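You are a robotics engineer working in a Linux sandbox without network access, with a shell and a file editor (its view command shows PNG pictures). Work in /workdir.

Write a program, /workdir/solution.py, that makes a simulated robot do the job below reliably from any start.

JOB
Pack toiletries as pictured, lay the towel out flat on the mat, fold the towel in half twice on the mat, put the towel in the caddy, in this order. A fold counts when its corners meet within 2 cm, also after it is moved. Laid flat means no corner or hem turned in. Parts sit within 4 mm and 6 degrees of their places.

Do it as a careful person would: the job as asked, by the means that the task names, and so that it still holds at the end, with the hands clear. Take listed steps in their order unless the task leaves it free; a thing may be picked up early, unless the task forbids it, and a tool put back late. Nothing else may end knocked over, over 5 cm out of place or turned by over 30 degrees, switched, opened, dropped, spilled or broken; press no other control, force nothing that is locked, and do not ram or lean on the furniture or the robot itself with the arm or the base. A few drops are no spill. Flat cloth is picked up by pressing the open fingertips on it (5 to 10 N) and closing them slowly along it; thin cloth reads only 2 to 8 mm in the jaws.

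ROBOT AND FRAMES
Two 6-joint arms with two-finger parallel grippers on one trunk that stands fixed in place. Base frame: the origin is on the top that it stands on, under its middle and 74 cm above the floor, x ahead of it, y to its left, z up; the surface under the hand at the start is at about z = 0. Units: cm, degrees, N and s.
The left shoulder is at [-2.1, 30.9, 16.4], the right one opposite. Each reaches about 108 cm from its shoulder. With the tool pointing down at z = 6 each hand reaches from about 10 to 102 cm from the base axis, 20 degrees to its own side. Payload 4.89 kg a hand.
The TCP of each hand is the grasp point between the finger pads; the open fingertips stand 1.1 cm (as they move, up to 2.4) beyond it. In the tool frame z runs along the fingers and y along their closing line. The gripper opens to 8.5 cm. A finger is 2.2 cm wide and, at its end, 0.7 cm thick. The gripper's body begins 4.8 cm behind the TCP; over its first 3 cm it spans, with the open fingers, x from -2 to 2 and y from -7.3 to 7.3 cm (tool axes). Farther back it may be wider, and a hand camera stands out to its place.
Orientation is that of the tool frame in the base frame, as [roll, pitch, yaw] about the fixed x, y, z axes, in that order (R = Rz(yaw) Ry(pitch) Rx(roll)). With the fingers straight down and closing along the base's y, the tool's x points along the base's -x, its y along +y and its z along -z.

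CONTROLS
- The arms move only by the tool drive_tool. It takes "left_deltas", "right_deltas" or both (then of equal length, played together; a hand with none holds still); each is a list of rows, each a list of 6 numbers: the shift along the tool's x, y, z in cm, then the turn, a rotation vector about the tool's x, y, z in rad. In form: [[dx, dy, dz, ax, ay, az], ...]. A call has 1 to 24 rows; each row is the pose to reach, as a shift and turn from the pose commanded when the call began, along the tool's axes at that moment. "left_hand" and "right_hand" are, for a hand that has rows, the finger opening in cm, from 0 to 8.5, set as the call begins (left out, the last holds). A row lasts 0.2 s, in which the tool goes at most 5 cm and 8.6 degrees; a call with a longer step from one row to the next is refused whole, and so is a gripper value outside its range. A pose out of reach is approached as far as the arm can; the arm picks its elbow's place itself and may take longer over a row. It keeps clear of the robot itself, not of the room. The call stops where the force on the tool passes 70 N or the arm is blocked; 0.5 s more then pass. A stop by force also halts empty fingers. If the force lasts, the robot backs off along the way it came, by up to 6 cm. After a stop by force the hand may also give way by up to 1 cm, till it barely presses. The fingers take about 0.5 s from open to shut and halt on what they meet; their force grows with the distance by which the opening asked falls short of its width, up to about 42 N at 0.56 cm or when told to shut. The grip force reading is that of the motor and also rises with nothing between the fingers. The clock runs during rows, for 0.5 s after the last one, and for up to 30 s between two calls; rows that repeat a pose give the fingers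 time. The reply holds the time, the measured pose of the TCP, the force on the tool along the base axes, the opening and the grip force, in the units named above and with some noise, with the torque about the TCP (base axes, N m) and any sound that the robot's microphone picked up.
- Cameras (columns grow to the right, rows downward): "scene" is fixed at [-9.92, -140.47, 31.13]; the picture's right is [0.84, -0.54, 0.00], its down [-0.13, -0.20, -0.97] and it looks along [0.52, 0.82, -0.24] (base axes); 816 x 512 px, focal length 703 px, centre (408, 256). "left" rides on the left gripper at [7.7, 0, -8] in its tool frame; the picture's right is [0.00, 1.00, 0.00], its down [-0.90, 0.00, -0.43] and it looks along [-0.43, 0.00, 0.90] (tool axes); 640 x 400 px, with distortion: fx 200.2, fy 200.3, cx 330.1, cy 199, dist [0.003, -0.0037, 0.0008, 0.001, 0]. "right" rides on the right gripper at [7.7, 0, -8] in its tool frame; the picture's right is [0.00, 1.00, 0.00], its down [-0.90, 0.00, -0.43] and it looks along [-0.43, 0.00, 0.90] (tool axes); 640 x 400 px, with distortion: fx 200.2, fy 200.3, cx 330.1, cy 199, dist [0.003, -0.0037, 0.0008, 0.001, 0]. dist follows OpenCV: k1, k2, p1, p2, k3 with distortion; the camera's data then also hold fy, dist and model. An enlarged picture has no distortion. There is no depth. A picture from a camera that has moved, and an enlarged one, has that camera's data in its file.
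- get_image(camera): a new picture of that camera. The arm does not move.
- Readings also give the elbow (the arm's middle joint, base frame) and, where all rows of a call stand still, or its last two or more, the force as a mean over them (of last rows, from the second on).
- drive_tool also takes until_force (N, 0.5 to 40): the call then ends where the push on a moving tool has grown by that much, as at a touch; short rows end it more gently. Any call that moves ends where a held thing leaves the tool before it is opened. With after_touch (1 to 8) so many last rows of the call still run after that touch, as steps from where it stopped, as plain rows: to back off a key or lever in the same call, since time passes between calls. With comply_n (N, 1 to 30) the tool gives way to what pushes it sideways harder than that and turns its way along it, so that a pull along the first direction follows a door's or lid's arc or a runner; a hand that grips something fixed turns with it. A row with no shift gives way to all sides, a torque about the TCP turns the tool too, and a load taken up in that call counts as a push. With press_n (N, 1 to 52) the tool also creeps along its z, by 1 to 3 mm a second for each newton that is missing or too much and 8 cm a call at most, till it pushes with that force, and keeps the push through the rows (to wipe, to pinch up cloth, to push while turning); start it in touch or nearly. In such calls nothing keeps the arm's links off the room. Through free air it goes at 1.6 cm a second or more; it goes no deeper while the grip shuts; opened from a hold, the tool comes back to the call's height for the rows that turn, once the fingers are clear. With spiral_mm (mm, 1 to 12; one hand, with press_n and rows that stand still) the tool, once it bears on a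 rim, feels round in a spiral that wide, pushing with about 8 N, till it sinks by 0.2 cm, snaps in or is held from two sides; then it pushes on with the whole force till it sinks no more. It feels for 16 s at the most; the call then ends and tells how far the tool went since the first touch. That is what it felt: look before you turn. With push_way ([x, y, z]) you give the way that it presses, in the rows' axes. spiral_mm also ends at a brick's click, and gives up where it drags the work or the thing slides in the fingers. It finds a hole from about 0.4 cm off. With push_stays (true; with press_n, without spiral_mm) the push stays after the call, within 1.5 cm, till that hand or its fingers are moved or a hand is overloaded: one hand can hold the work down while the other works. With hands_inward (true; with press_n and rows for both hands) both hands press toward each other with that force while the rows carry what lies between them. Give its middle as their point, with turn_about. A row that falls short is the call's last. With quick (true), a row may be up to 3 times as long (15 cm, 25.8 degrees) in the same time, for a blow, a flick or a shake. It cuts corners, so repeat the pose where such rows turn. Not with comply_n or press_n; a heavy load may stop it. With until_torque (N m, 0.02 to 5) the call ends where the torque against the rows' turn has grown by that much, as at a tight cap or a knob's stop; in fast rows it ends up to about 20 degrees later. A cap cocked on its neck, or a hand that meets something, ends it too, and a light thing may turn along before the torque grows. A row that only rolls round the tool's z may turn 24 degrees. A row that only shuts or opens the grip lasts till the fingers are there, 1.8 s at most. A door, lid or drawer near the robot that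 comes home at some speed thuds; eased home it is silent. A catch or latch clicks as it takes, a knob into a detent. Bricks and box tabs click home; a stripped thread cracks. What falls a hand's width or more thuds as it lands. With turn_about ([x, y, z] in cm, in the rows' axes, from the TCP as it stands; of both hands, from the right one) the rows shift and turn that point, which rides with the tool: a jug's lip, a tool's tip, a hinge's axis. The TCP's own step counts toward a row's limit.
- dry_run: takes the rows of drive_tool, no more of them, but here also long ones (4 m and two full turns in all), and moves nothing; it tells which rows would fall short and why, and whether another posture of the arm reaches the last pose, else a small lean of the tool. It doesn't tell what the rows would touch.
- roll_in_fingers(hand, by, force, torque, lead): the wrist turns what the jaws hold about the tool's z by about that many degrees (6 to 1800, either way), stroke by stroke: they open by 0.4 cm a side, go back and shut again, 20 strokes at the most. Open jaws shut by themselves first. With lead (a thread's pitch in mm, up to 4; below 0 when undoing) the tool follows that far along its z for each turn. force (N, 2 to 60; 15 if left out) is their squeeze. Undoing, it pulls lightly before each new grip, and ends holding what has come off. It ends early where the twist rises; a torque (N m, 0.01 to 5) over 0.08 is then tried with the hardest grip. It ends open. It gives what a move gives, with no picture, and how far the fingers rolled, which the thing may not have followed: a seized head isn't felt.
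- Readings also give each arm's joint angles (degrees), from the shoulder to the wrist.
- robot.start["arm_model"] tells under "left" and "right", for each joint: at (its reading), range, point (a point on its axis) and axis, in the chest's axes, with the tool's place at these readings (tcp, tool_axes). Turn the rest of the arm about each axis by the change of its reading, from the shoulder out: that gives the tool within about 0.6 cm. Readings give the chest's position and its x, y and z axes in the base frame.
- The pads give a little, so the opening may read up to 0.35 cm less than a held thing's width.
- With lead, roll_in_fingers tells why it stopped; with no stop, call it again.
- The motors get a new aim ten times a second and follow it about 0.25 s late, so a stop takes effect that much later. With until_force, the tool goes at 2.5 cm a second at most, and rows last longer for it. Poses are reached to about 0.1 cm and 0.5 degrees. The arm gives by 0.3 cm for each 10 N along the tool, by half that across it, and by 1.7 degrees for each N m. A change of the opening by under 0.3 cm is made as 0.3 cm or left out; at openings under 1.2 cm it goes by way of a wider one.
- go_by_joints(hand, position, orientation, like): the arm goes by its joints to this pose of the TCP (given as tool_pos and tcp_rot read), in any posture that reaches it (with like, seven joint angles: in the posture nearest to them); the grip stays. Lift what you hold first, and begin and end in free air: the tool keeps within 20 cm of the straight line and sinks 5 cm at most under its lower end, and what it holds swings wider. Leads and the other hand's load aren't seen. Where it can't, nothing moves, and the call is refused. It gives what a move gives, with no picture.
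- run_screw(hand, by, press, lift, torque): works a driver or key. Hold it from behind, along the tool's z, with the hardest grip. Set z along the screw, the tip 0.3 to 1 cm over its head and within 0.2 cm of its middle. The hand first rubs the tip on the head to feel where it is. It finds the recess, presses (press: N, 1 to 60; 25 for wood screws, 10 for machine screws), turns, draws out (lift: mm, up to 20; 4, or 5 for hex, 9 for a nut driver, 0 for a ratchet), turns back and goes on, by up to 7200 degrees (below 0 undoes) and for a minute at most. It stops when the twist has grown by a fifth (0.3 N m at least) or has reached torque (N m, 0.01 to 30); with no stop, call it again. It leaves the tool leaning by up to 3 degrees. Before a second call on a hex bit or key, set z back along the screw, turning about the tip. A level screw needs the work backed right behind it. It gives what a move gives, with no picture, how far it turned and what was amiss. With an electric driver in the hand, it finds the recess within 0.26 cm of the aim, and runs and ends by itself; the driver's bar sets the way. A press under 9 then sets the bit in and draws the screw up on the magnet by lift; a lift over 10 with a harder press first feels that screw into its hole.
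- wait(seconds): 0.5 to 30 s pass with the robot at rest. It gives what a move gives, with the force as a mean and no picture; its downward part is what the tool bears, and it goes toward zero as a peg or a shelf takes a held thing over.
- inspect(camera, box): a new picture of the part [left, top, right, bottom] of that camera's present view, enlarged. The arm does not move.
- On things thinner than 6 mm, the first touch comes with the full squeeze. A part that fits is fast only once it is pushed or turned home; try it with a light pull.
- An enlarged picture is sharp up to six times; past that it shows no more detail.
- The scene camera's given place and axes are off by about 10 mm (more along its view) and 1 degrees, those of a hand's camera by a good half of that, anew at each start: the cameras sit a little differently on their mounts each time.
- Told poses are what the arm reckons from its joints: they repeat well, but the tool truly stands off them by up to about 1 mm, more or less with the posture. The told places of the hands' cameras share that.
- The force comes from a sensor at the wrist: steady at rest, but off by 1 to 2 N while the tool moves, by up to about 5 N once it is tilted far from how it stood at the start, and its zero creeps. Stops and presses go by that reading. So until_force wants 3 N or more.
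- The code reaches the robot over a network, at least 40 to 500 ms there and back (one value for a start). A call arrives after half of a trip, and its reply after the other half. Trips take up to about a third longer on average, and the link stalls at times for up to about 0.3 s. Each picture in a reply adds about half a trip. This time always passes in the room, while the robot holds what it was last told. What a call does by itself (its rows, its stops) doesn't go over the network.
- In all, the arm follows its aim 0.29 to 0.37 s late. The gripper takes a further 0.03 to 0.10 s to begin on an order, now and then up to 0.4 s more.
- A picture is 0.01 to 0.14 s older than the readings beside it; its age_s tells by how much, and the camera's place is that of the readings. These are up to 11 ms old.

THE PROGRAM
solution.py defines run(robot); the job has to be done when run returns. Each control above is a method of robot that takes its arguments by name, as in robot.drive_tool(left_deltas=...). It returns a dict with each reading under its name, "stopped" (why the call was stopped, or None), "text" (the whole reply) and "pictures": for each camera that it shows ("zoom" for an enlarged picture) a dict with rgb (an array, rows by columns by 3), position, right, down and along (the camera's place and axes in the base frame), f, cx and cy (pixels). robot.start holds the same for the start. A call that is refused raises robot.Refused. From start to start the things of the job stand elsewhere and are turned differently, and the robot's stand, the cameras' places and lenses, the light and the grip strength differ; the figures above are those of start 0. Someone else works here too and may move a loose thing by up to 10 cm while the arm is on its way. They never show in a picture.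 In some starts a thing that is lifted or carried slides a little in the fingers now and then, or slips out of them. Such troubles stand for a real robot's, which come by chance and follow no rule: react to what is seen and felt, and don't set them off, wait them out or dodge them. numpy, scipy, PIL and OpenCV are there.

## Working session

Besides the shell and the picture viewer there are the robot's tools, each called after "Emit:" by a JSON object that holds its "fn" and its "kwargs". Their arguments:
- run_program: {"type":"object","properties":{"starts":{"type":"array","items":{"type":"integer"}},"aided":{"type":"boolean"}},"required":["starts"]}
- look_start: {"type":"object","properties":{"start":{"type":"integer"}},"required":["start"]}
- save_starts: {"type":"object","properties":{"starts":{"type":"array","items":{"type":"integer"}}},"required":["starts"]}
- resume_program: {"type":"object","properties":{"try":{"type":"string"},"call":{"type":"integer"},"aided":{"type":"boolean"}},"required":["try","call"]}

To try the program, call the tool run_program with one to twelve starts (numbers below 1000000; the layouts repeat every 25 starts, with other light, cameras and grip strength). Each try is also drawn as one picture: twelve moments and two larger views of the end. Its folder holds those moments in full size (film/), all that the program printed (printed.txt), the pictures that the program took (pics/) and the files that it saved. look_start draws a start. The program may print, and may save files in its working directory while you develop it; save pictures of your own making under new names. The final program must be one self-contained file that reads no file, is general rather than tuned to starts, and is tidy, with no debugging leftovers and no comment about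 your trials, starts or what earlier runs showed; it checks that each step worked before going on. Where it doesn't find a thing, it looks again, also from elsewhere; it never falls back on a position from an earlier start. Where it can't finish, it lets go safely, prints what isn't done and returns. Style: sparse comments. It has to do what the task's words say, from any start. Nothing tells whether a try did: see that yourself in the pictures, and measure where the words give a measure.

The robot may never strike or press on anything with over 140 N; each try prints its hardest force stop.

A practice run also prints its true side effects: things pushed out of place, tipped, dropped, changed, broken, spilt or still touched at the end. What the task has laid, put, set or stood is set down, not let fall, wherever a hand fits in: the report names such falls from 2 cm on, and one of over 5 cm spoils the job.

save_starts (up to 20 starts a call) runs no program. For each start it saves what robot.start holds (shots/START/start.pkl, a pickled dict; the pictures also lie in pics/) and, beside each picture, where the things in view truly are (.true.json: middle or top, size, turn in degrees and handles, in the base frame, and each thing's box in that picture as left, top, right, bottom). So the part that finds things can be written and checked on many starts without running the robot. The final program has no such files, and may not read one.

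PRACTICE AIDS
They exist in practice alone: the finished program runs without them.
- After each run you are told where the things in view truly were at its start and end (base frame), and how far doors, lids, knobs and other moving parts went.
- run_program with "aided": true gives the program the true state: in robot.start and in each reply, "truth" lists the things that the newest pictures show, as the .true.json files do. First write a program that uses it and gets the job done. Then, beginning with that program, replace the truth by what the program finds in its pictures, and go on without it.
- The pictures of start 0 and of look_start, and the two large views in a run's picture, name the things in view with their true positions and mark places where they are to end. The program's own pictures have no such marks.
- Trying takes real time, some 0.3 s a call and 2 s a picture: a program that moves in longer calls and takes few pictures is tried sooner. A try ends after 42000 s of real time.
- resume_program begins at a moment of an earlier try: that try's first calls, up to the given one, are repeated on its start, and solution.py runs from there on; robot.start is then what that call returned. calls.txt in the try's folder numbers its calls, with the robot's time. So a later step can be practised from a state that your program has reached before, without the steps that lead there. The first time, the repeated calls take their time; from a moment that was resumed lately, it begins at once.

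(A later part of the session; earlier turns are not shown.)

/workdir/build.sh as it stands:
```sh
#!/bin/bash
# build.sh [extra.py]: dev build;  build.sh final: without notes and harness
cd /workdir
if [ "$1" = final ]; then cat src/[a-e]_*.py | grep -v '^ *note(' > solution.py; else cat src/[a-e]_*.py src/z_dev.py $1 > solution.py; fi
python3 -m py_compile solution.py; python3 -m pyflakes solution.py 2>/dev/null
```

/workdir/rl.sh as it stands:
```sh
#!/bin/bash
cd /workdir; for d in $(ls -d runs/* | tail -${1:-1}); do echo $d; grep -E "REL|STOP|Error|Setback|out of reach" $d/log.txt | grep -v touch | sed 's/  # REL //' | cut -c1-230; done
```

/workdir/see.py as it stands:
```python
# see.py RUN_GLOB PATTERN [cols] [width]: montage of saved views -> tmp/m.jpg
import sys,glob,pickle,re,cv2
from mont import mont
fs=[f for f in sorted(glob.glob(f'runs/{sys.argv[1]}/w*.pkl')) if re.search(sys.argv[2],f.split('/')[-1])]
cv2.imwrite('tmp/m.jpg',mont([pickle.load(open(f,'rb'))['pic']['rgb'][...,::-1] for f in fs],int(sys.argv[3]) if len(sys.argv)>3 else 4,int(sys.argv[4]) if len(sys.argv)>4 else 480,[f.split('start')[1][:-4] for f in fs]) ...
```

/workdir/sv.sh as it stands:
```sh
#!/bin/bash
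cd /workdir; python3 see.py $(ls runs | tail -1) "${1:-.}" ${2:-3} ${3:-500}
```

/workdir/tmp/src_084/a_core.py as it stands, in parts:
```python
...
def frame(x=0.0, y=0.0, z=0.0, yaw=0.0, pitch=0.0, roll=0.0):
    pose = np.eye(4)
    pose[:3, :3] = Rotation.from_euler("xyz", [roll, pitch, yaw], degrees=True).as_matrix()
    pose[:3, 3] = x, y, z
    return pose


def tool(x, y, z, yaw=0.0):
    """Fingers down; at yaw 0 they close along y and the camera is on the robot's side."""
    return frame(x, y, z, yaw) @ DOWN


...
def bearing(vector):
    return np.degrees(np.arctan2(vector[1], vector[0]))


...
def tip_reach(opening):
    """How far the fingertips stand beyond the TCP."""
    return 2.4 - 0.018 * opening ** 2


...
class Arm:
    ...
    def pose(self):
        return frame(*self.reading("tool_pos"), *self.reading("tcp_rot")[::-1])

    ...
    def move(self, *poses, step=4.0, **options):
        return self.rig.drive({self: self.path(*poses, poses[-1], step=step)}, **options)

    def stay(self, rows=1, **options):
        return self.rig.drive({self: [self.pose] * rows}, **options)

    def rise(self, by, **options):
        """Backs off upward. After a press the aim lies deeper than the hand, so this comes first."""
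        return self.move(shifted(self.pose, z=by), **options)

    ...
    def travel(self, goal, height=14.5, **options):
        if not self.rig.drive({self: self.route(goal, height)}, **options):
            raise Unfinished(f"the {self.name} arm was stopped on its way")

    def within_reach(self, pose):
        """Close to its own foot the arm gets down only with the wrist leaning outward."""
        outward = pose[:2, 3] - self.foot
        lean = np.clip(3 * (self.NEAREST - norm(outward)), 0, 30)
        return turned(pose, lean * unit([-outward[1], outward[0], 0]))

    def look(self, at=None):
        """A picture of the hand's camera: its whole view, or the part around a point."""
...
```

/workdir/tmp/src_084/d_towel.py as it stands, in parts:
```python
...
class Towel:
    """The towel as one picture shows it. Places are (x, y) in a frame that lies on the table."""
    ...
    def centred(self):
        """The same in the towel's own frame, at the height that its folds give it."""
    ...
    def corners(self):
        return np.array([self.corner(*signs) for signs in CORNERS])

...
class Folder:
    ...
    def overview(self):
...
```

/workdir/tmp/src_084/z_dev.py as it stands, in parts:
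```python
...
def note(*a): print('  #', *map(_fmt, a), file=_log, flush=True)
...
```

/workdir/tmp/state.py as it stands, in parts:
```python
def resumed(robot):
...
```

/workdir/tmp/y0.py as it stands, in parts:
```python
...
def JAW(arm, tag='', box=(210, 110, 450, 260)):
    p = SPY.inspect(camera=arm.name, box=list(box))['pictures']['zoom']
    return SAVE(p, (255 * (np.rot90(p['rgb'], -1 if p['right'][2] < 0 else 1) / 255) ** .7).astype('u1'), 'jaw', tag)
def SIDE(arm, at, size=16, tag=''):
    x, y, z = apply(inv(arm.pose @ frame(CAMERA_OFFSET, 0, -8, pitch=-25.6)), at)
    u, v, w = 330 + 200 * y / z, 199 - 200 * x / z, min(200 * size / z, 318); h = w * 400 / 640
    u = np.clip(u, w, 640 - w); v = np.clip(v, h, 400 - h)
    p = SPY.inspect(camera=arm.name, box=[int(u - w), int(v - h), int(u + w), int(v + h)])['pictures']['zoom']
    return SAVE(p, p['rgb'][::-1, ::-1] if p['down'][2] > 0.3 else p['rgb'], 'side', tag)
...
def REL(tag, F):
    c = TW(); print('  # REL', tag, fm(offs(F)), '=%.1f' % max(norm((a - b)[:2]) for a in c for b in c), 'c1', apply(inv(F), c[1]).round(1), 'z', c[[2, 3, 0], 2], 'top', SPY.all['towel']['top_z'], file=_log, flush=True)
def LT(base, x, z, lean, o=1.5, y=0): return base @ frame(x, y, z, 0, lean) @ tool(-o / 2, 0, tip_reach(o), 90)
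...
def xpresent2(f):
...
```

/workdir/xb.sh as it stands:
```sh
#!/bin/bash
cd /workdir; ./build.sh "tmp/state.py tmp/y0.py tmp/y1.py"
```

View /workdir/tmp/m.jpg

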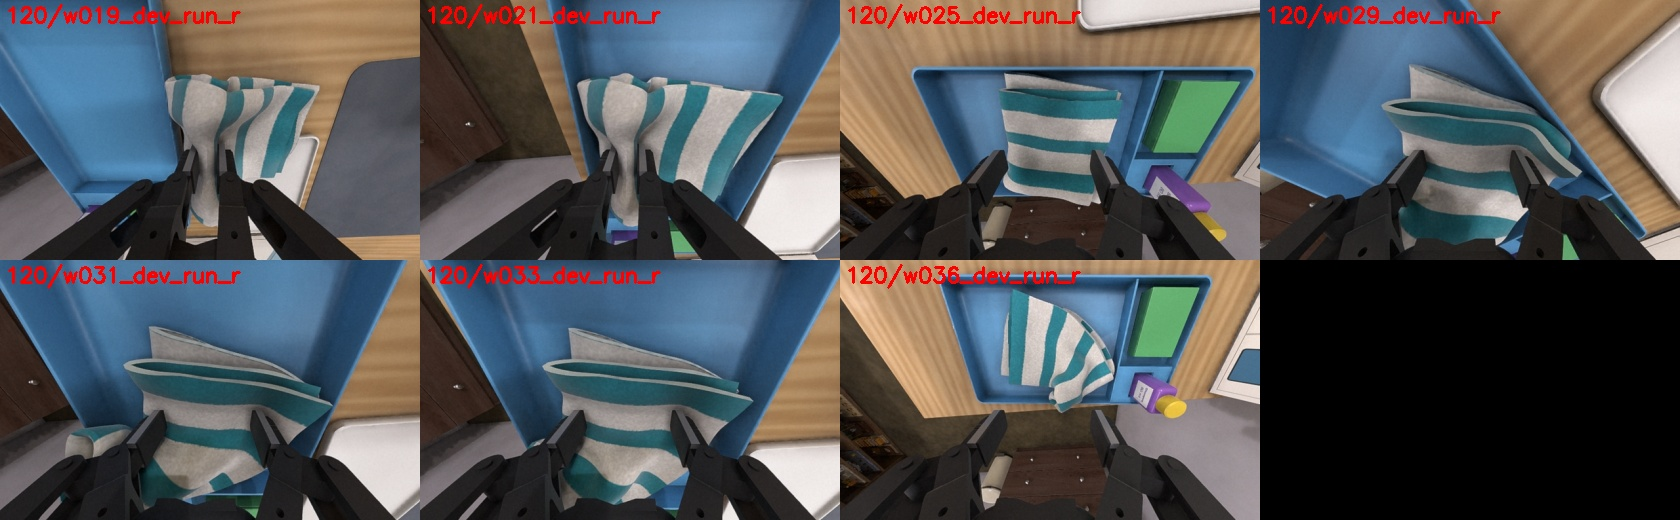

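```bash
cd /workdir && cat > tmp/y1.py <<'E'
def dev_run(robot):
    f = resumed(robot); arm, C = f.rig.right, f.packer.caddy; f.overview(); REL('start', f.towel.base)
    B = xpresent2(f); REL('before', B); y0 = f.towel.corners[[0, 3], 1].mean() - 5.5
    H = lambda F, x, y, z, o=1.6, yaw=180: arm.within_reach(F @ tool(x, y, z, yaw)) @ frame(z=-tip_reach(o))
    arm.travel(H(B, 0, y0, 5, 7), 9); arm.move(H(B, 0, y0, 0.3, 7), step=0.4, until_force=3.5)
    arm.stay(2, opening=0, press_n=7); arm.rise(0.6); REL(f'pinched {arm.opening}', B)
    arm.move(H(B, 0, y0, 7), step=1.2)
    G = C @ frame(-7, 2, 0, 180); E = C @ frame(-4.7, 0, 0, 270)
    arm.move(H(G, 0, -12, 7), step=1.5); REL('at wall', G)
    arm.move(H(G, 0, 10, 7), step=1.2); REL('deep', G); arm.look()
    arm.move(H(C, -1, -6.5, 7, yaw=45), H(C, 3.5, -1, 6, yaw=95), step=1.2); REL('swung', E); arm.look()
    arm.move(H(C, 3.5, 0, 3.4, yaw=90), step=1); REL('down', E)
    arm.move(H(C, 3.5, 0, 3.4, 6, 90), opening=6); arm.rise(5)
    arm.travel(C @ tool(-3, -4, 16, -70), opening=7.5); v = arm.look(); REL('free', E)
    t = Towel(v, E @ frame(yaw=-25), 1.8); a, b = t.corners[1:3]; K = t.base @ frame(*(a + b) / 2, 0, bearing(b - a)); note('REL end frame', inv(E) @ K)
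    arm.travel(H(K, 0, 7.5, 8, 7.5, 90), 9, opening=7.5)
    arm.move(H(K, 0, 7.5, 4, 7.5, 90), H(K, 0, 7.5, 0.3, 7.5, 90), step=0.4, until_force=3.5)
    arm.stay(4, press_n=5); arm.look(); z = arm.pose[2, 3] - tip_reach(7.5)
    arm.move(H(E, 0, -10.8 + 7.5, z, 7.5, 90), step=1, press_n=5); REL('drawn', E); arm.look()
    arm.rise(6); arm.travel(C @ tool(-3, -4, 16, -70)); arm.look(); REL('end', E)
E
./xb.sh
```

```text
(no output)
```

Emit:
{"fn": "resume_program", "kwargs": {"try": "060_start120", "call": 186, "aided": true}}

```text
start 120: the program ran to its end; ended at 459 s after 37 calls; force stops 0; side effects: none; picture: runs/088_start120/film.png
truly, at the start (base frame, cm): caddy middle [26.9, -92.2, 1.6], turned -95.0 degrees; soap dish middle [31.5, -68.5, 1.3], turned -90.0 degrees; pink soap middle [40.0, -68.5, 1.6], turned -85.0 degrees; travel shampoo middle [46.0, -76.6, 5.1], turned 0.0 degrees; soap dish lid middle [48.3, -68.5, 1.5], turned -90.0 degrees; shampoo cap middle [35.0, -76.6, 1.3], turned 90.0 degrees; towel middle [32.4, -21.6, 0.4], its own corners [[18.9, 1.6, 0.6], [17.9, -42.5, 0.4], [45.4, -44.2, 0.4], [46.3, -0.2, 0.3]], 100% lying open; mat top [38.5, -33.0, 0.2], turned -90.0 degrees; caddy top [22.2, -91.8, 0.4], turned -95.0 degrees; mosquito trap middle [47.0, 4.5, 6.8], turned -90.0 degrees; emergency lantern middle [47.3, 16.4, 7.5], turned -90.0 degrees; green lead middle [32.0, 13.8, 0.2]; white toiletry tray middle [40.0, -71.0, 0.6], turned -90.0 degrees; yellow lead middle [22.5, 10.3, 0.2]; wifi router middle [48.1, 27.8, 7.3], turned -90.0 degrees
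truly, at the end (base frame, cm): caddy middle [26.8, -92.3, 1.6], turned -95.0 degrees; soap dish middle [39.8, -89.6, 1.3], turned -96.0 degrees; travel shampoo middle [38.9, -99.2, 5.1], turned -95.0 degrees; soap dish lid middle [39.8, -89.6, 2.6], turned -96.0 degrees; shampoo cap middle [38.9, -99.2, 9.5], turned 85.0 degrees; towel middle [21.4, -90.1, 2.1], its own corners [[17.6, -82.5, 1.8], [12.3, -83.8, 0.7], [12.4, -83.4, 1.3], [12.3, -83.9, 1.9]], 24% lying open; mat top [38.5, -33.0, 0.2], turned -90.0 degrees; caddy top [22.2, -91.9, 0.4], turned -95.0 degrees; charging chart middle [63.9, 39.0, 18.7], turned -90.0 degrees; battery pack middle [47.1, 61.2, 6.9], turned -90.0 degrees; white toiletry tray middle [40.0, -71.0, 0.6], turned -90.0 degrees; wifi router middle [48.1, 27.8, 7.3], turned -90.0 degrees; green small plug middle [34.2, 28.5, 0.5], turned 0.0 degrees; green wide plug middle [29.8, 28.7, 0.5], turned 0.0 degrees; yellow small plug middle [24.7, 24.2, 0.6], turned 0.0 degrees; emergency lantern middle [47.3, 16.4, 7.5], turned -90.0 degrees
```

```bash
cd /workdir && ./rl.sh; ./sv.sh dev_run 3 500
```

```text
runs/088_start120
start (0.1 0.5)(-0.4 -0.5)(0.3 -0.6) =1.1 c1 [-6.7 -9.7  0.4] z [1.  1.6 2.2] top 3.4
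before (-0.3 0.9)(-0.4 -0.5)(0.0 -0.5) =1.5 c1 [-6.7 -9.6  0.4] z [1.  1.6 2.1] top 3.3
pinched 1.59 (-1.1 2.6)(-0.4 -0.3)(0.1 -0.3) =3.1 c1 [-6.9 -7.7  0.4] z [1.  1.6 2.2] top 5.4
at wall (-1.8 4.6)(-0.4 -0.1)(0.1 -0.1) =5.1 c1 [ -7.5 -22.7   1.5] z [2.2 2.8 3.2] top 10.2
deep (-1.8 4.9)(-0.4 0.1)(0.1 -0.1) =5.3 c1 [-7.8 -0.6  0.7] z [1.3 1.9 3. ] top 10.1
swung (-0.6 5.4)(-0.3 0.2)(0.1 -0.2) =5.6 c1 [-8.2 -0.5  0.7] z [1.3 1.9 2.3] top 9.0
down (-0.5 5.4)(-0.4 0.2)(0.1 -0.1) =5.5 c1 [-8.3 -1.3  0.7] z [1.3 1.9 1.9] top 6.4
free (-0.3 5.4)(-0.3 0.2)(0.1 -0.2) =5.6 c1 [-8.5 -1.9  0.7] z [1.3 1.9 1.5] top 6.5
end frame [ -2.16  -3.85   0.   -16.8 ]
drawn (-1.8 5.2)(-0.4 0.1)(0.2 0.0) =5.5 c1 [ -7.  -10.6   0.7] z [1.3 1.9 1.9] top 4.6
end (-1.8 5.2)(-0.4 0.1)(0.1 0.0) =5.5 c1 [ -7.  -10.6   0.7] z [1.3 1.9 1.8] top 5.8
6
```

View /workdir/tmp/m.jpg

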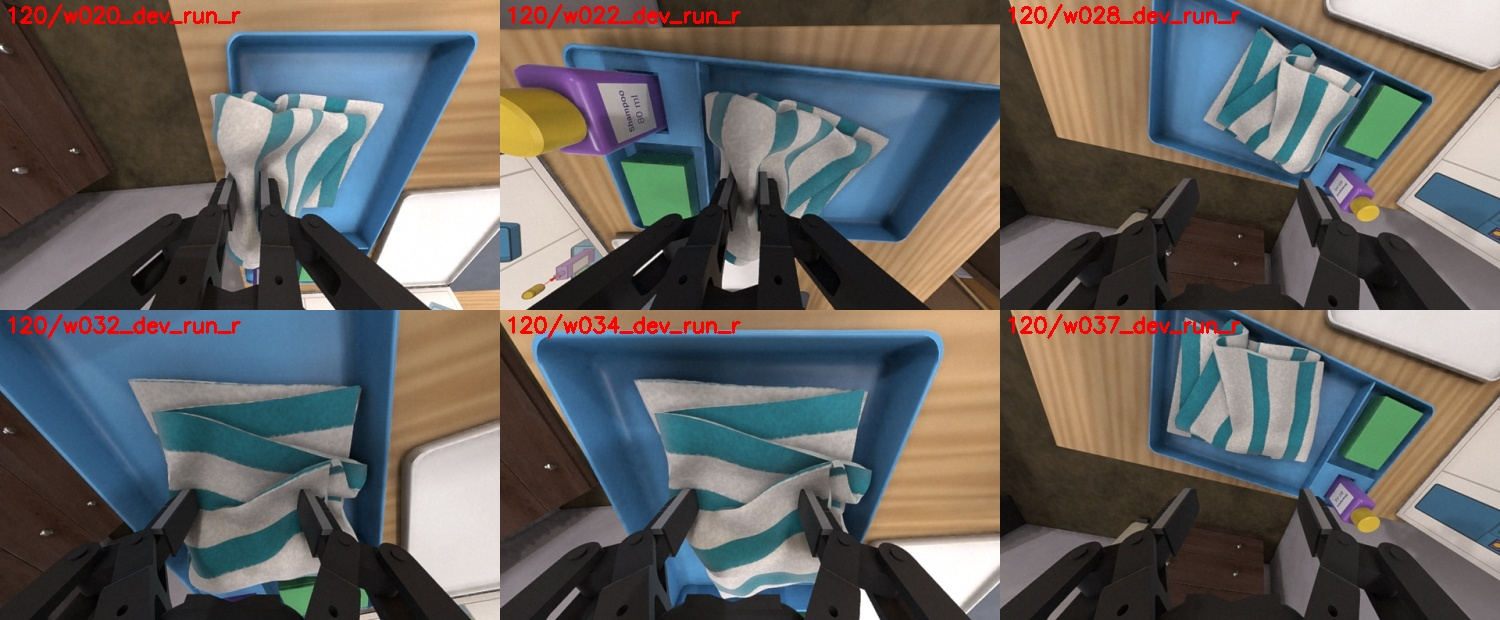

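```bash
cd /workdir; ls tmp/*.py; grep -l -i crease tmp/*.py
```

```text
tmp/col.py
tmp/d_towel_old.py
tmp/go.py
tmp/ids.py
tmp/k1.py
tmp/k2.py
tmp/k3.py
tmp/kin.py
tmp/off.py
tmp/r2.py
tmp/rect.py
tmp/state.py
tmp/t1.py
tmp/t10.py
tmp/t11.py
tmp/t12.py
tmp/t13.py
tmp/t14.py
tmp/t15.py
tmp/t16.py
tmp/t17.py
tmp/t18.py
tmp/t2.py
tmp/t3.py
tmp/t4.py
tmp/t5.py
tmp/t6.py
tmp/t7.py
tmp/t8.py
tmp/t9.py
tmp/vis0.py
tmp/x1.py
tmp/x10.py
tmp/x11.py
tmp/x12.py
tmp/x13.py
tmp/x14.py
tmp/x2.py
tmp/x3.py
tmp/x4.py
tmp/x5.py
tmp/x6.py
tmp/x7.py
tmp/x8.py
tmp/x9.py
tmp/xl.py
tmp/y0.py
tmp/y1.py
tmp/y1_085.py
tmp/y1_land.py
tmp/d_towel_old.py
tmp/x14.py
```

```bash
cd /workdir
cp tmp/y1.py tmp/y1_088.py; cat > tmp/y1.py <<'E'
def dev_run(robot):
    f = resumed(robot); arm, C = f.rig.right, f.packer.caddy; f.overview(); REL('start', f.towel.base)
    B = xpresent2(f); REL('before', B); N = B @ frame(0, f.towel.corners[[0, 3], 1].mean(), 0, 90); note('REL corners', f.towel.corners)
    arm.travel(LT(N, 3, 3, 45, 6), 9, opening=6); arm.move(LT(N, 1.5, 0.65, 45, 6), step=1); JAW(arm, 'before')
    arm.move(LT(N, -1, 0.65, 45, 6), step=0.4); JAW(arm, 'in')
    for o in (4, 2.5, 0): arm.move(LT(N, -1, 0.8, 45, max(o, 1.5)), opening=o); JAW(arm, str(o))
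    REL(f'pinched {arm.opening}', B)
    arm.move(LT(N, -1, 6, 45), step=1.2); REL('lifted', B); JAW(arm, 'up')
    G = C @ frame(-4.5, 4, 0, 180); M = G @ frame(0, 11.3, 0, 90)
    arm.move(LT(M, -19, 6, 45), step=1.5); REL('at wall', G)
    arm.move(LT(M, -1.5, 6, 45), step=1.2); REL('over', G)
    arm.move(LT(M, -1.5, 1.2, 35), step=1); REL('down', G); JAW(arm, 'down')
    arm.move(LT(M, -1.5, 1.2, 35, 5), opening=5); arm.move(arm.pose @ frame(z=-6), step=1)
    arm.travel(C @ tool(-3, -2, 16, -70), opening=7.5); arm.look(); REL('free', G)
    H = lambda F, x, y, z, o=7.5, yaw=180: arm.within_reach(F @ tool(x, y, z, yaw)) @ frame(z=-tip_reach(o))
    arm.travel(H(G, 0, 3, 8), 9); arm.move(H(G, 0, 3, 4), H(G, 0, 3, 0.3), step=0.4, until_force=3.5)
    arm.stay(4, press_n=5); z = arm.pose[2, 3] - tip_reach(7.5)
    def at(phi): c, s = np.cos(np.radians(phi)), np.sin(np.radians(phi)); return C @ frame(-4.7, -8 + (22.5 * c + 14.5 * s) / 2, 0, 180 + phi)
    for ps in ((15, 30, 45), (60, 75, 90)):
        arm.move(*[H(at(p), 0, 3, z) for p in ps], step=1, press_n=5); REL(f'turn {ps[-1]}', at(ps[-1]))
    arm.rise(6); arm.travel(C @ tool(-3, 4, 16, 80)); arm.look(); REL('end', at(90))
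E
./xb.sh
```

```text
(no output)
```

Emit:
{"fn": "resume_program", "kwargs": {"try": "060_start120", "call": 186, "aided": true}}

```text
start 120: the program ran to its end; ended at 456 s after 41 calls; force stops 0; side effects: none; picture: runs/089_start120/film.png
truly, at the start (base frame, cm): caddy middle [26.9, -92.2, 1.6], turned -95.0 degrees; soap dish middle [31.5, -68.5, 1.3], turned -90.0 degrees; pink soap middle [40.0, -68.5, 1.6], turned -85.0 degrees; travel shampoo middle [46.0, -76.6, 5.1], turned 0.0 degrees; soap dish lid middle [48.3, -68.5, 1.5], turned -90.0 degrees; shampoo cap middle [35.0, -76.6, 1.3], turned 90.0 degrees; towel middle [32.4, -21.6, 0.4], its own corners [[18.9, 1.6, 0.6], [17.9, -42.5, 0.4], [45.4, -44.2, 0.4], [46.3, -0.2, 0.3]], 100% lying open; mat top [38.5, -33.0, 0.2], turned -90.0 degrees; caddy top [22.2, -91.8, 0.4], turned -95.0 degrees; mosquito trap middle [47.0, 4.5, 6.8], turned -90.0 degrees; emergency lantern middle [47.3, 16.4, 7.5], turned -90.0 degrees; green lead middle [32.0, 13.8, 0.2]; white toiletry tray middle [40.0, -71.0, 0.6], turned -90.0 degrees; yellow lead middle [22.5, 10.3, 0.2]; wifi router middle [48.1, 27.8, 7.3], turned -90.0 degrees
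truly, at the end (base frame, cm): caddy middle [26.8, -92.3, 1.6], turned -95.0 degrees; soap dish middle [39.8, -89.7, 1.3], turned -96.0 degrees; travel shampoo middle [38.9, -99.3, 5.1], turned -95.0 degrees; soap dish lid middle [39.8, -89.7, 2.6], turned -96.0 degrees; shampoo cap middle [38.9, -99.3, 9.5], turned 85.0 degrees; towel middle [25.1, -92.3, 1.7], its own corners [[18.3, -84.2, 2.4], [17.3, -82.8, 0.7], [17.1, -82.8, 1.4], [17.4, -84.3, 1.9]], 26% lying open; mat top [38.5, -33.0, 0.2], turned -90.0 degrees; caddy top [22.2, -91.9, 0.4], turned -95.0 degrees; white toiletry tray middle [40.0, -71.0, 0.6], turned -90.0 degrees; charging chart middle [63.9, 39.0, 18.7], turned -90.0 degrees; battery pack middle [47.1, 61.2, 6.9], turned -90.0 degrees; wifi router middle [48.1, 27.8, 7.3], turned -90.0 degrees; green small plug middle [34.2, 28.5, 0.5], turned 0.0 degrees; green wide plug middle [29.8, 28.7, 0.5], turned 0.0 degrees; yellow small plug middle [24.7, 24.2, 0.6], turned 0.0 degrees; emergency lantern middle [47.3, 16.4, 7.5], turned -90.0 degrees
```

```bash
cd /workdir && ./rl.sh; cat two.sh mont.py; ./sv.sh . 4 400
```

```text
runs/089_start120
start (0.1 0.5)(-0.4 -0.5)(0.3 -0.6) =1.1 c1 [-6.7 -9.7  0.4] z [1.  1.6 2.2] top 3.4
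before (-0.4 1.0)(-0.5 -0.5)(0.0 -0.5) =1.5 c1 [-6.5 -9.6  0.4] z [1.  1.6 2.1] top 3.3
corners [[ -6.85  11.01] [ -6.33  -9.97] [  6.46 -11.06] [  6.85   9.88]]
pinched 1.07 (-0.4 1.7)(-0.5 -0.5)(0.0 0.0) =2.1 c1 [-6.5 -9.5  0.4] z [1.  1.6 2.1] top 4.2
lifted (-0.4 1.8)(-0.3 -0.4)(0.0 0.1) =2.1 c1 [-6.6 -8.   0.4] z [1.  1.6 2.1] top 9.3
at wall (-0.4 2.4)(-0.5 -0.1)(0.0 0.8) =2.5 c1 [ -7.3 -25.6   1.3] z [1.9 2.2 2.5] top 9.3
over (-0.1 2.3)(-0.2 0.3)(0.7 1.2) =2.3 c1 [-6.9 -6.7  4.6] z [5.3 5.3 5.2] top 9.4
down (-0.1 2.3)(-0.2 0.3)(0.7 1.2) =2.3 c1 [-7.  -6.6  4.5] z [5.2 5.3 5.1] top 5.5
free (-0.2 2.2)(-0.3 0.5)(0.6 1.3) =2.2 c1 [-6.9 -6.4  4.9] z [5.6 5.5 5.2] top 5.7
turn 45 (1.9 2.1)(0.7 1.0)(1.6 0.8) =2.8 c1 [-6.2 -0.2  6.5] z [7.1 6.7 6.7] top 7.1
turn 90 (1.7 1.1)(-0.1 -0.1)(1.5 0.2) =2.1 c1 [-9.2 -4.9  0.7] z [1.4 1.9 3.1] top 5.6
end (1.3 1.1)(0.0 -0.2)(1.5 0.2) =1.8 c1 [-9.2 -5.7  0.7] z [1.4 1.9 2.4] top 5.5
#!/bin/bash
# two.sh RE1 c1 RE2 c2 [W]: two montages stacked
cd /workdir; rm -f tmp/m.jpg tmp/m1.jpg; exec 2>/dev/null; W=${5:-1600}; ./sv.sh "$1" $2 $((W/$2)); cp tmp/m.jpg tmp/m1.jpg; ./sv.sh "$3" $4 $((W/$4))
python3 -c "
import cv2,numpy as np
a,b=cv2.imread('tmp/m1.jpg'),cv2.imread('tmp/m.jpg');w=min(a.shape[1],b.shape[1]);cv2.imwrite('tmp/m.jpg',np.vstack([a[:,:w],b[:,:w]]))"
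import sys,cv2,numpy as np
def mont(ims,cols,w=None,labels=None):
    out=[]
    for i,im in enumerate(ims):
        if isinstance(im,str): im=cv2.imread(im)
        if w: im=cv2.resize(im,(w,int(im.shape[0]*w/im.shape[1])),interpolation=cv2.INTER_AREA)
        im=im.copy()
        if labels: cv2.putText(im,str(labels[i]),(5,22),0,0.7,(0,0,255),2)
        out.append(im)
    h=max(i.shape[0] for i in out);W=max(i.shape[1] for i in out)
    rows=(len(out)+cols-1)//cols
    M=np.zeros((rows*h,cols*W,3),np.uint8)
    for k,im in enumerate(out):
        M[k//cols*h:k//cols*h+im.shape[0],k%cols*W:k%cols*W+im.shape[1]]=im
    return M
if __name__=='__main__':
    cv2.imwrite(sys.argv[1],mont(sys.argv[4:],int(sys.argv[2]),int(sys.argv[3]),list(range(len(sys.argv[4:])))))
11
```

View /workdir/tmp/m.jpg

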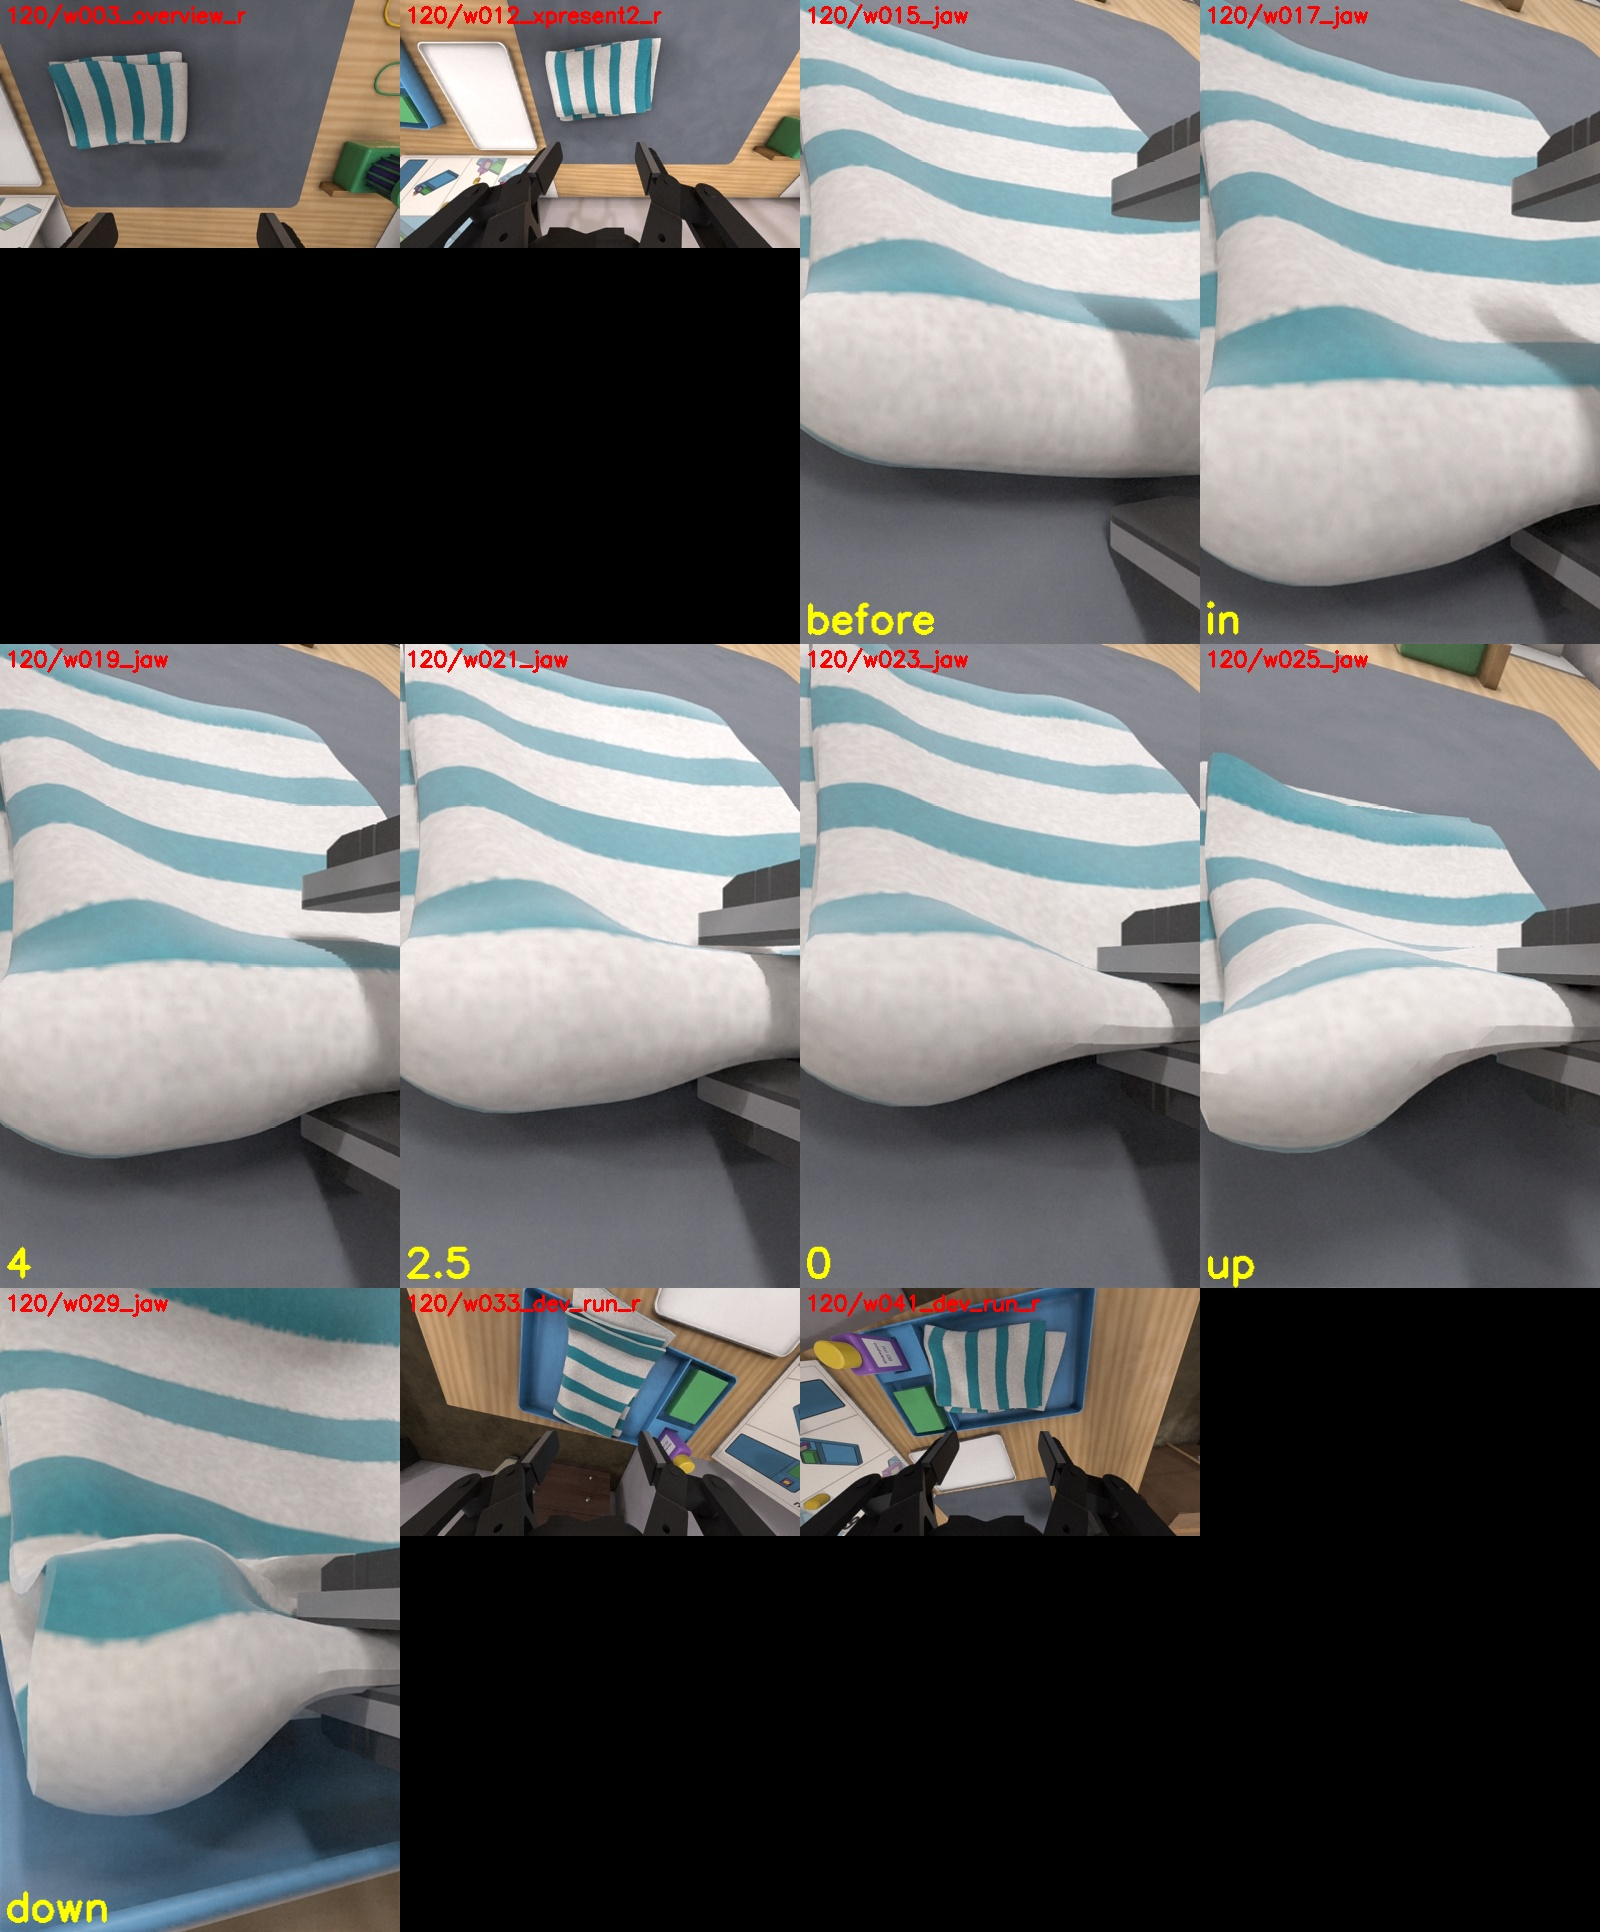

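```bash
cd /workdir
cat > tmp/y1.py <<'E'
def dev_run(robot):
    f = resumed(robot); arm, C = f.rig.right, f.packer.caddy; f.overview(); REL('start', f.towel.base)
    B = xpresent2(f); REL('before', B); N = B @ frame(0, f.towel.corners[[0, 3], 1].mean(), 0, 90)
    arm.travel(LT(N, 3, 3, 45, 6), 9, opening=6); arm.move(LT(N, 1.5, 0.65, 45, 6), step=1)
    arm.move(LT(N, -1, 0.65, 45, 6), step=0.4)
    for o, x, l in ((4, -1, 45), (2.5, -1.2, 38), (0, -1.6, 25)): arm.move(LT(N, x, 0.8 + (45 - l) / 40, l, max(o, 1.5)), opening=o)
    REL(f'pinched {arm.opening}', B)
    arm.move(LT(N, -4, 8, 10), step=1.2); REL('lifted', B)
    M = C @ frame(-7, 0, 0, -90); G = M @ frame(yaw=-90); E = C @ frame(-4.7, 0, 0, 270)
    arm.move(LT(M, -14, 8, 10), step=1.5); REL('at wall', G); arm.look()
    arm.move(LT(M, 13.5, 9, 10), step=1.2); REL('deep', G); arm.look()
    arm.move(*[LT(M @ frame(yaw=a), 13.5, 9, 10) for a in (15, 30, 45, 60, 75, 90)], step=1.2); REL('swung', E); arm.look()
    arm.move(LT(C, 7, 3.6, 0), step=1); REL('down', E)
    arm.move(arm.pose, opening=4); arm.rise(8, step=1)
    arm.travel(C @ tool(-3, -2, 16, -70), opening=7.5); t = Towel(arm.look(), E).centred(); G = t.base; REL('free', G); note('REL', inv(E) @ G, t.corners)
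    H = lambda F, x, y, z, o=7.5, yaw=90: arm.within_reach(F @ tool(x, y, z, yaw)) @ frame(z=-tip_reach(o))
    arm.travel(H(G, 0, 0, 8), 9); arm.move(H(G, 0, 0, 4), H(G, 0, 0, 0.3), step=0.4, until_force=3.5)
    arm.stay(4, press_n=5); z = arm.pose[2, 3] - tip_reach(7.5)
    arm.move(H(E, 0, 0, z), step=1, press_n=5)
    arm.rise(6); arm.travel(C @ tool(-3, -2, 16, -70)); arm.look(); REL('end', E)
E
./xb.sh
```

```text
(no output)
```

Emit:
{"fn": "resume_program", "kwargs": {"try": "060_start120", "call": 186, "aided": true}}

```text
start 120: the program ran to its end; ended at 465 s after 38 calls; force stops 0; side effects: none; picture: runs/090_start120/film.png
truly, at the start (base frame, cm): caddy middle [26.9, -92.2, 1.6], turned -95.0 degrees; soap dish middle [31.5, -68.5, 1.3], turned -90.0 degrees; pink soap middle [40.0, -68.5, 1.6], turned -85.0 degrees; travel shampoo middle [46.0, -76.6, 5.1], turned 0.0 degrees; soap dish lid middle [48.3, -68.5, 1.5], turned -90.0 degrees; shampoo cap middle [35.0, -76.6, 1.3], turned 90.0 degrees; towel middle [32.4, -21.6, 0.4], its own corners [[18.9, 1.6, 0.6], [17.9, -42.5, 0.4], [45.4, -44.2, 0.4], [46.3, -0.2, 0.3]], 100% lying open; mat top [38.5, -33.0, 0.2], turned -90.0 degrees; caddy top [22.2, -91.8, 0.4], turned -95.0 degrees; mosquito trap middle [47.0, 4.5, 6.8], turned -90.0 degrees; emergency lantern middle [47.3, 16.4, 7.5], turned -90.0 degrees; green lead middle [32.0, 13.8, 0.2]; white toiletry tray middle [40.0, -71.0, 0.6], turned -90.0 degrees; yellow lead middle [22.5, 10.3, 0.2]; wifi router middle [48.1, 27.8, 7.3], turned -90.0 degrees
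truly, at the end (base frame, cm): caddy middle [26.9, -92.3, 1.6], turned -95.0 degrees; soap dish middle [39.9, -89.6, 1.3], turned -96.0 degrees; travel shampoo middle [38.9, -99.2, 5.1], turned -95.0 degrees; soap dish lid middle [39.9, -89.6, 2.6], turned -96.0 degrees; shampoo cap middle [38.9, -99.2, 9.5], turned 85.0 degrees; towel middle [23.2, -91.9, 1.6], its own corners [[14.7, -84.3, 2.4], [13.3, -84.5, 0.7], [12.9, -84.2, 1.3], [13.5, -84.9, 1.9]], 27% lying open; mat top [38.5, -33.0, 0.2], turned -90.0 degrees; caddy top [22.2, -91.9, 0.4], turned -95.0 degrees; white toiletry tray middle [40.0, -71.0, 0.6], turned -90.0 degrees; charging chart middle [63.9, 39.0, 18.7], turned -90.0 degrees; battery pack middle [47.1, 61.2, 6.9], turned -90.0 degrees; wifi router middle [48.1, 27.8, 7.3], turned -90.0 degrees; green small plug middle [34.2, 28.5, 0.5], turned 0.0 degrees; green wide plug middle [29.8, 28.7, 0.5], turned 0.0 degrees; yellow small plug middle [24.7, 24.2, 0.6], turned 0.0 degrees; emergency lantern middle [47.3, 16.4, 7.5], turned -90.0 degrees
```

```bash
cd /workdir && ./rl.sh; ./sv.sh dev_run 3 480
```

```text
runs/090_start120
start (0.1 0.5)(-0.4 -0.5)(0.3 -0.6) =1.1 c1 [-6.7 -9.7  0.4] z [1.  1.6 2.2] top 3.4
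before (-0.3 0.9)(-0.4 -0.5)(0.0 -0.5) =1.5 c1 [-6.6 -9.6  0.4] z [1.  1.6 2.1] top 3.3
pinched 1.04 (-0.4 1.2)(-0.5 -0.5)(-0.0 -0.3) =1.7 c1 [-6.5 -9.8  0.4] z [1.  1.6 2.1] top 4.7
lifted (-0.3 1.2)(-0.4 -0.5)(0.1 -0.3) =1.7 c1 [-6.6 -9.6  0.4] z [1.  1.6 2.1] top 10.8
at wall (-0.3 1.7)(-0.4 -0.2)(0.1 0.2) =1.9 c1 [ -7.7 -29.9   1.4] z [2.  2.6 3.2] top 11.0
deep (-0.2 1.3)(-0.3 -0.4)(0.4 0.2) =1.7 c1 [-6.9 -2.9  0.7] z [1.3 1.9 2.4] top 11.9
swung (-0.0 1.3)(-0.4 -0.4)(0.4 0.0) =1.8 c1 [-7.9 -1.9  0.7] z [1.3 1.9 2.4] top 11.9
down (-0.1 1.3)(-0.3 -0.3)(0.4 0.1) =1.6 c1 [-7.8 -2.6  0.7] z [1.3 1.9 2.4] top 6.7
free (-0.3 1.2)(-0.2 -0.5)(0.4 0.1) =1.6 c1 [-6.3 -9.5  0.7] z [1.3 1.9 2.4] top 7.7
[-0.39  5.98  0.   -6.9 ] [[ -5.9    9.18] [ -6.27  -9.77] [  6.27 -10.21] [  5.9   10.8 ]]
end (-0.3 1.4)(-0.3 -0.4)(0.4 0.2) =1.8 c1 [-6.4 -9.5  0.7] z [1.3 1.9 2.4] top 3.8
5
```

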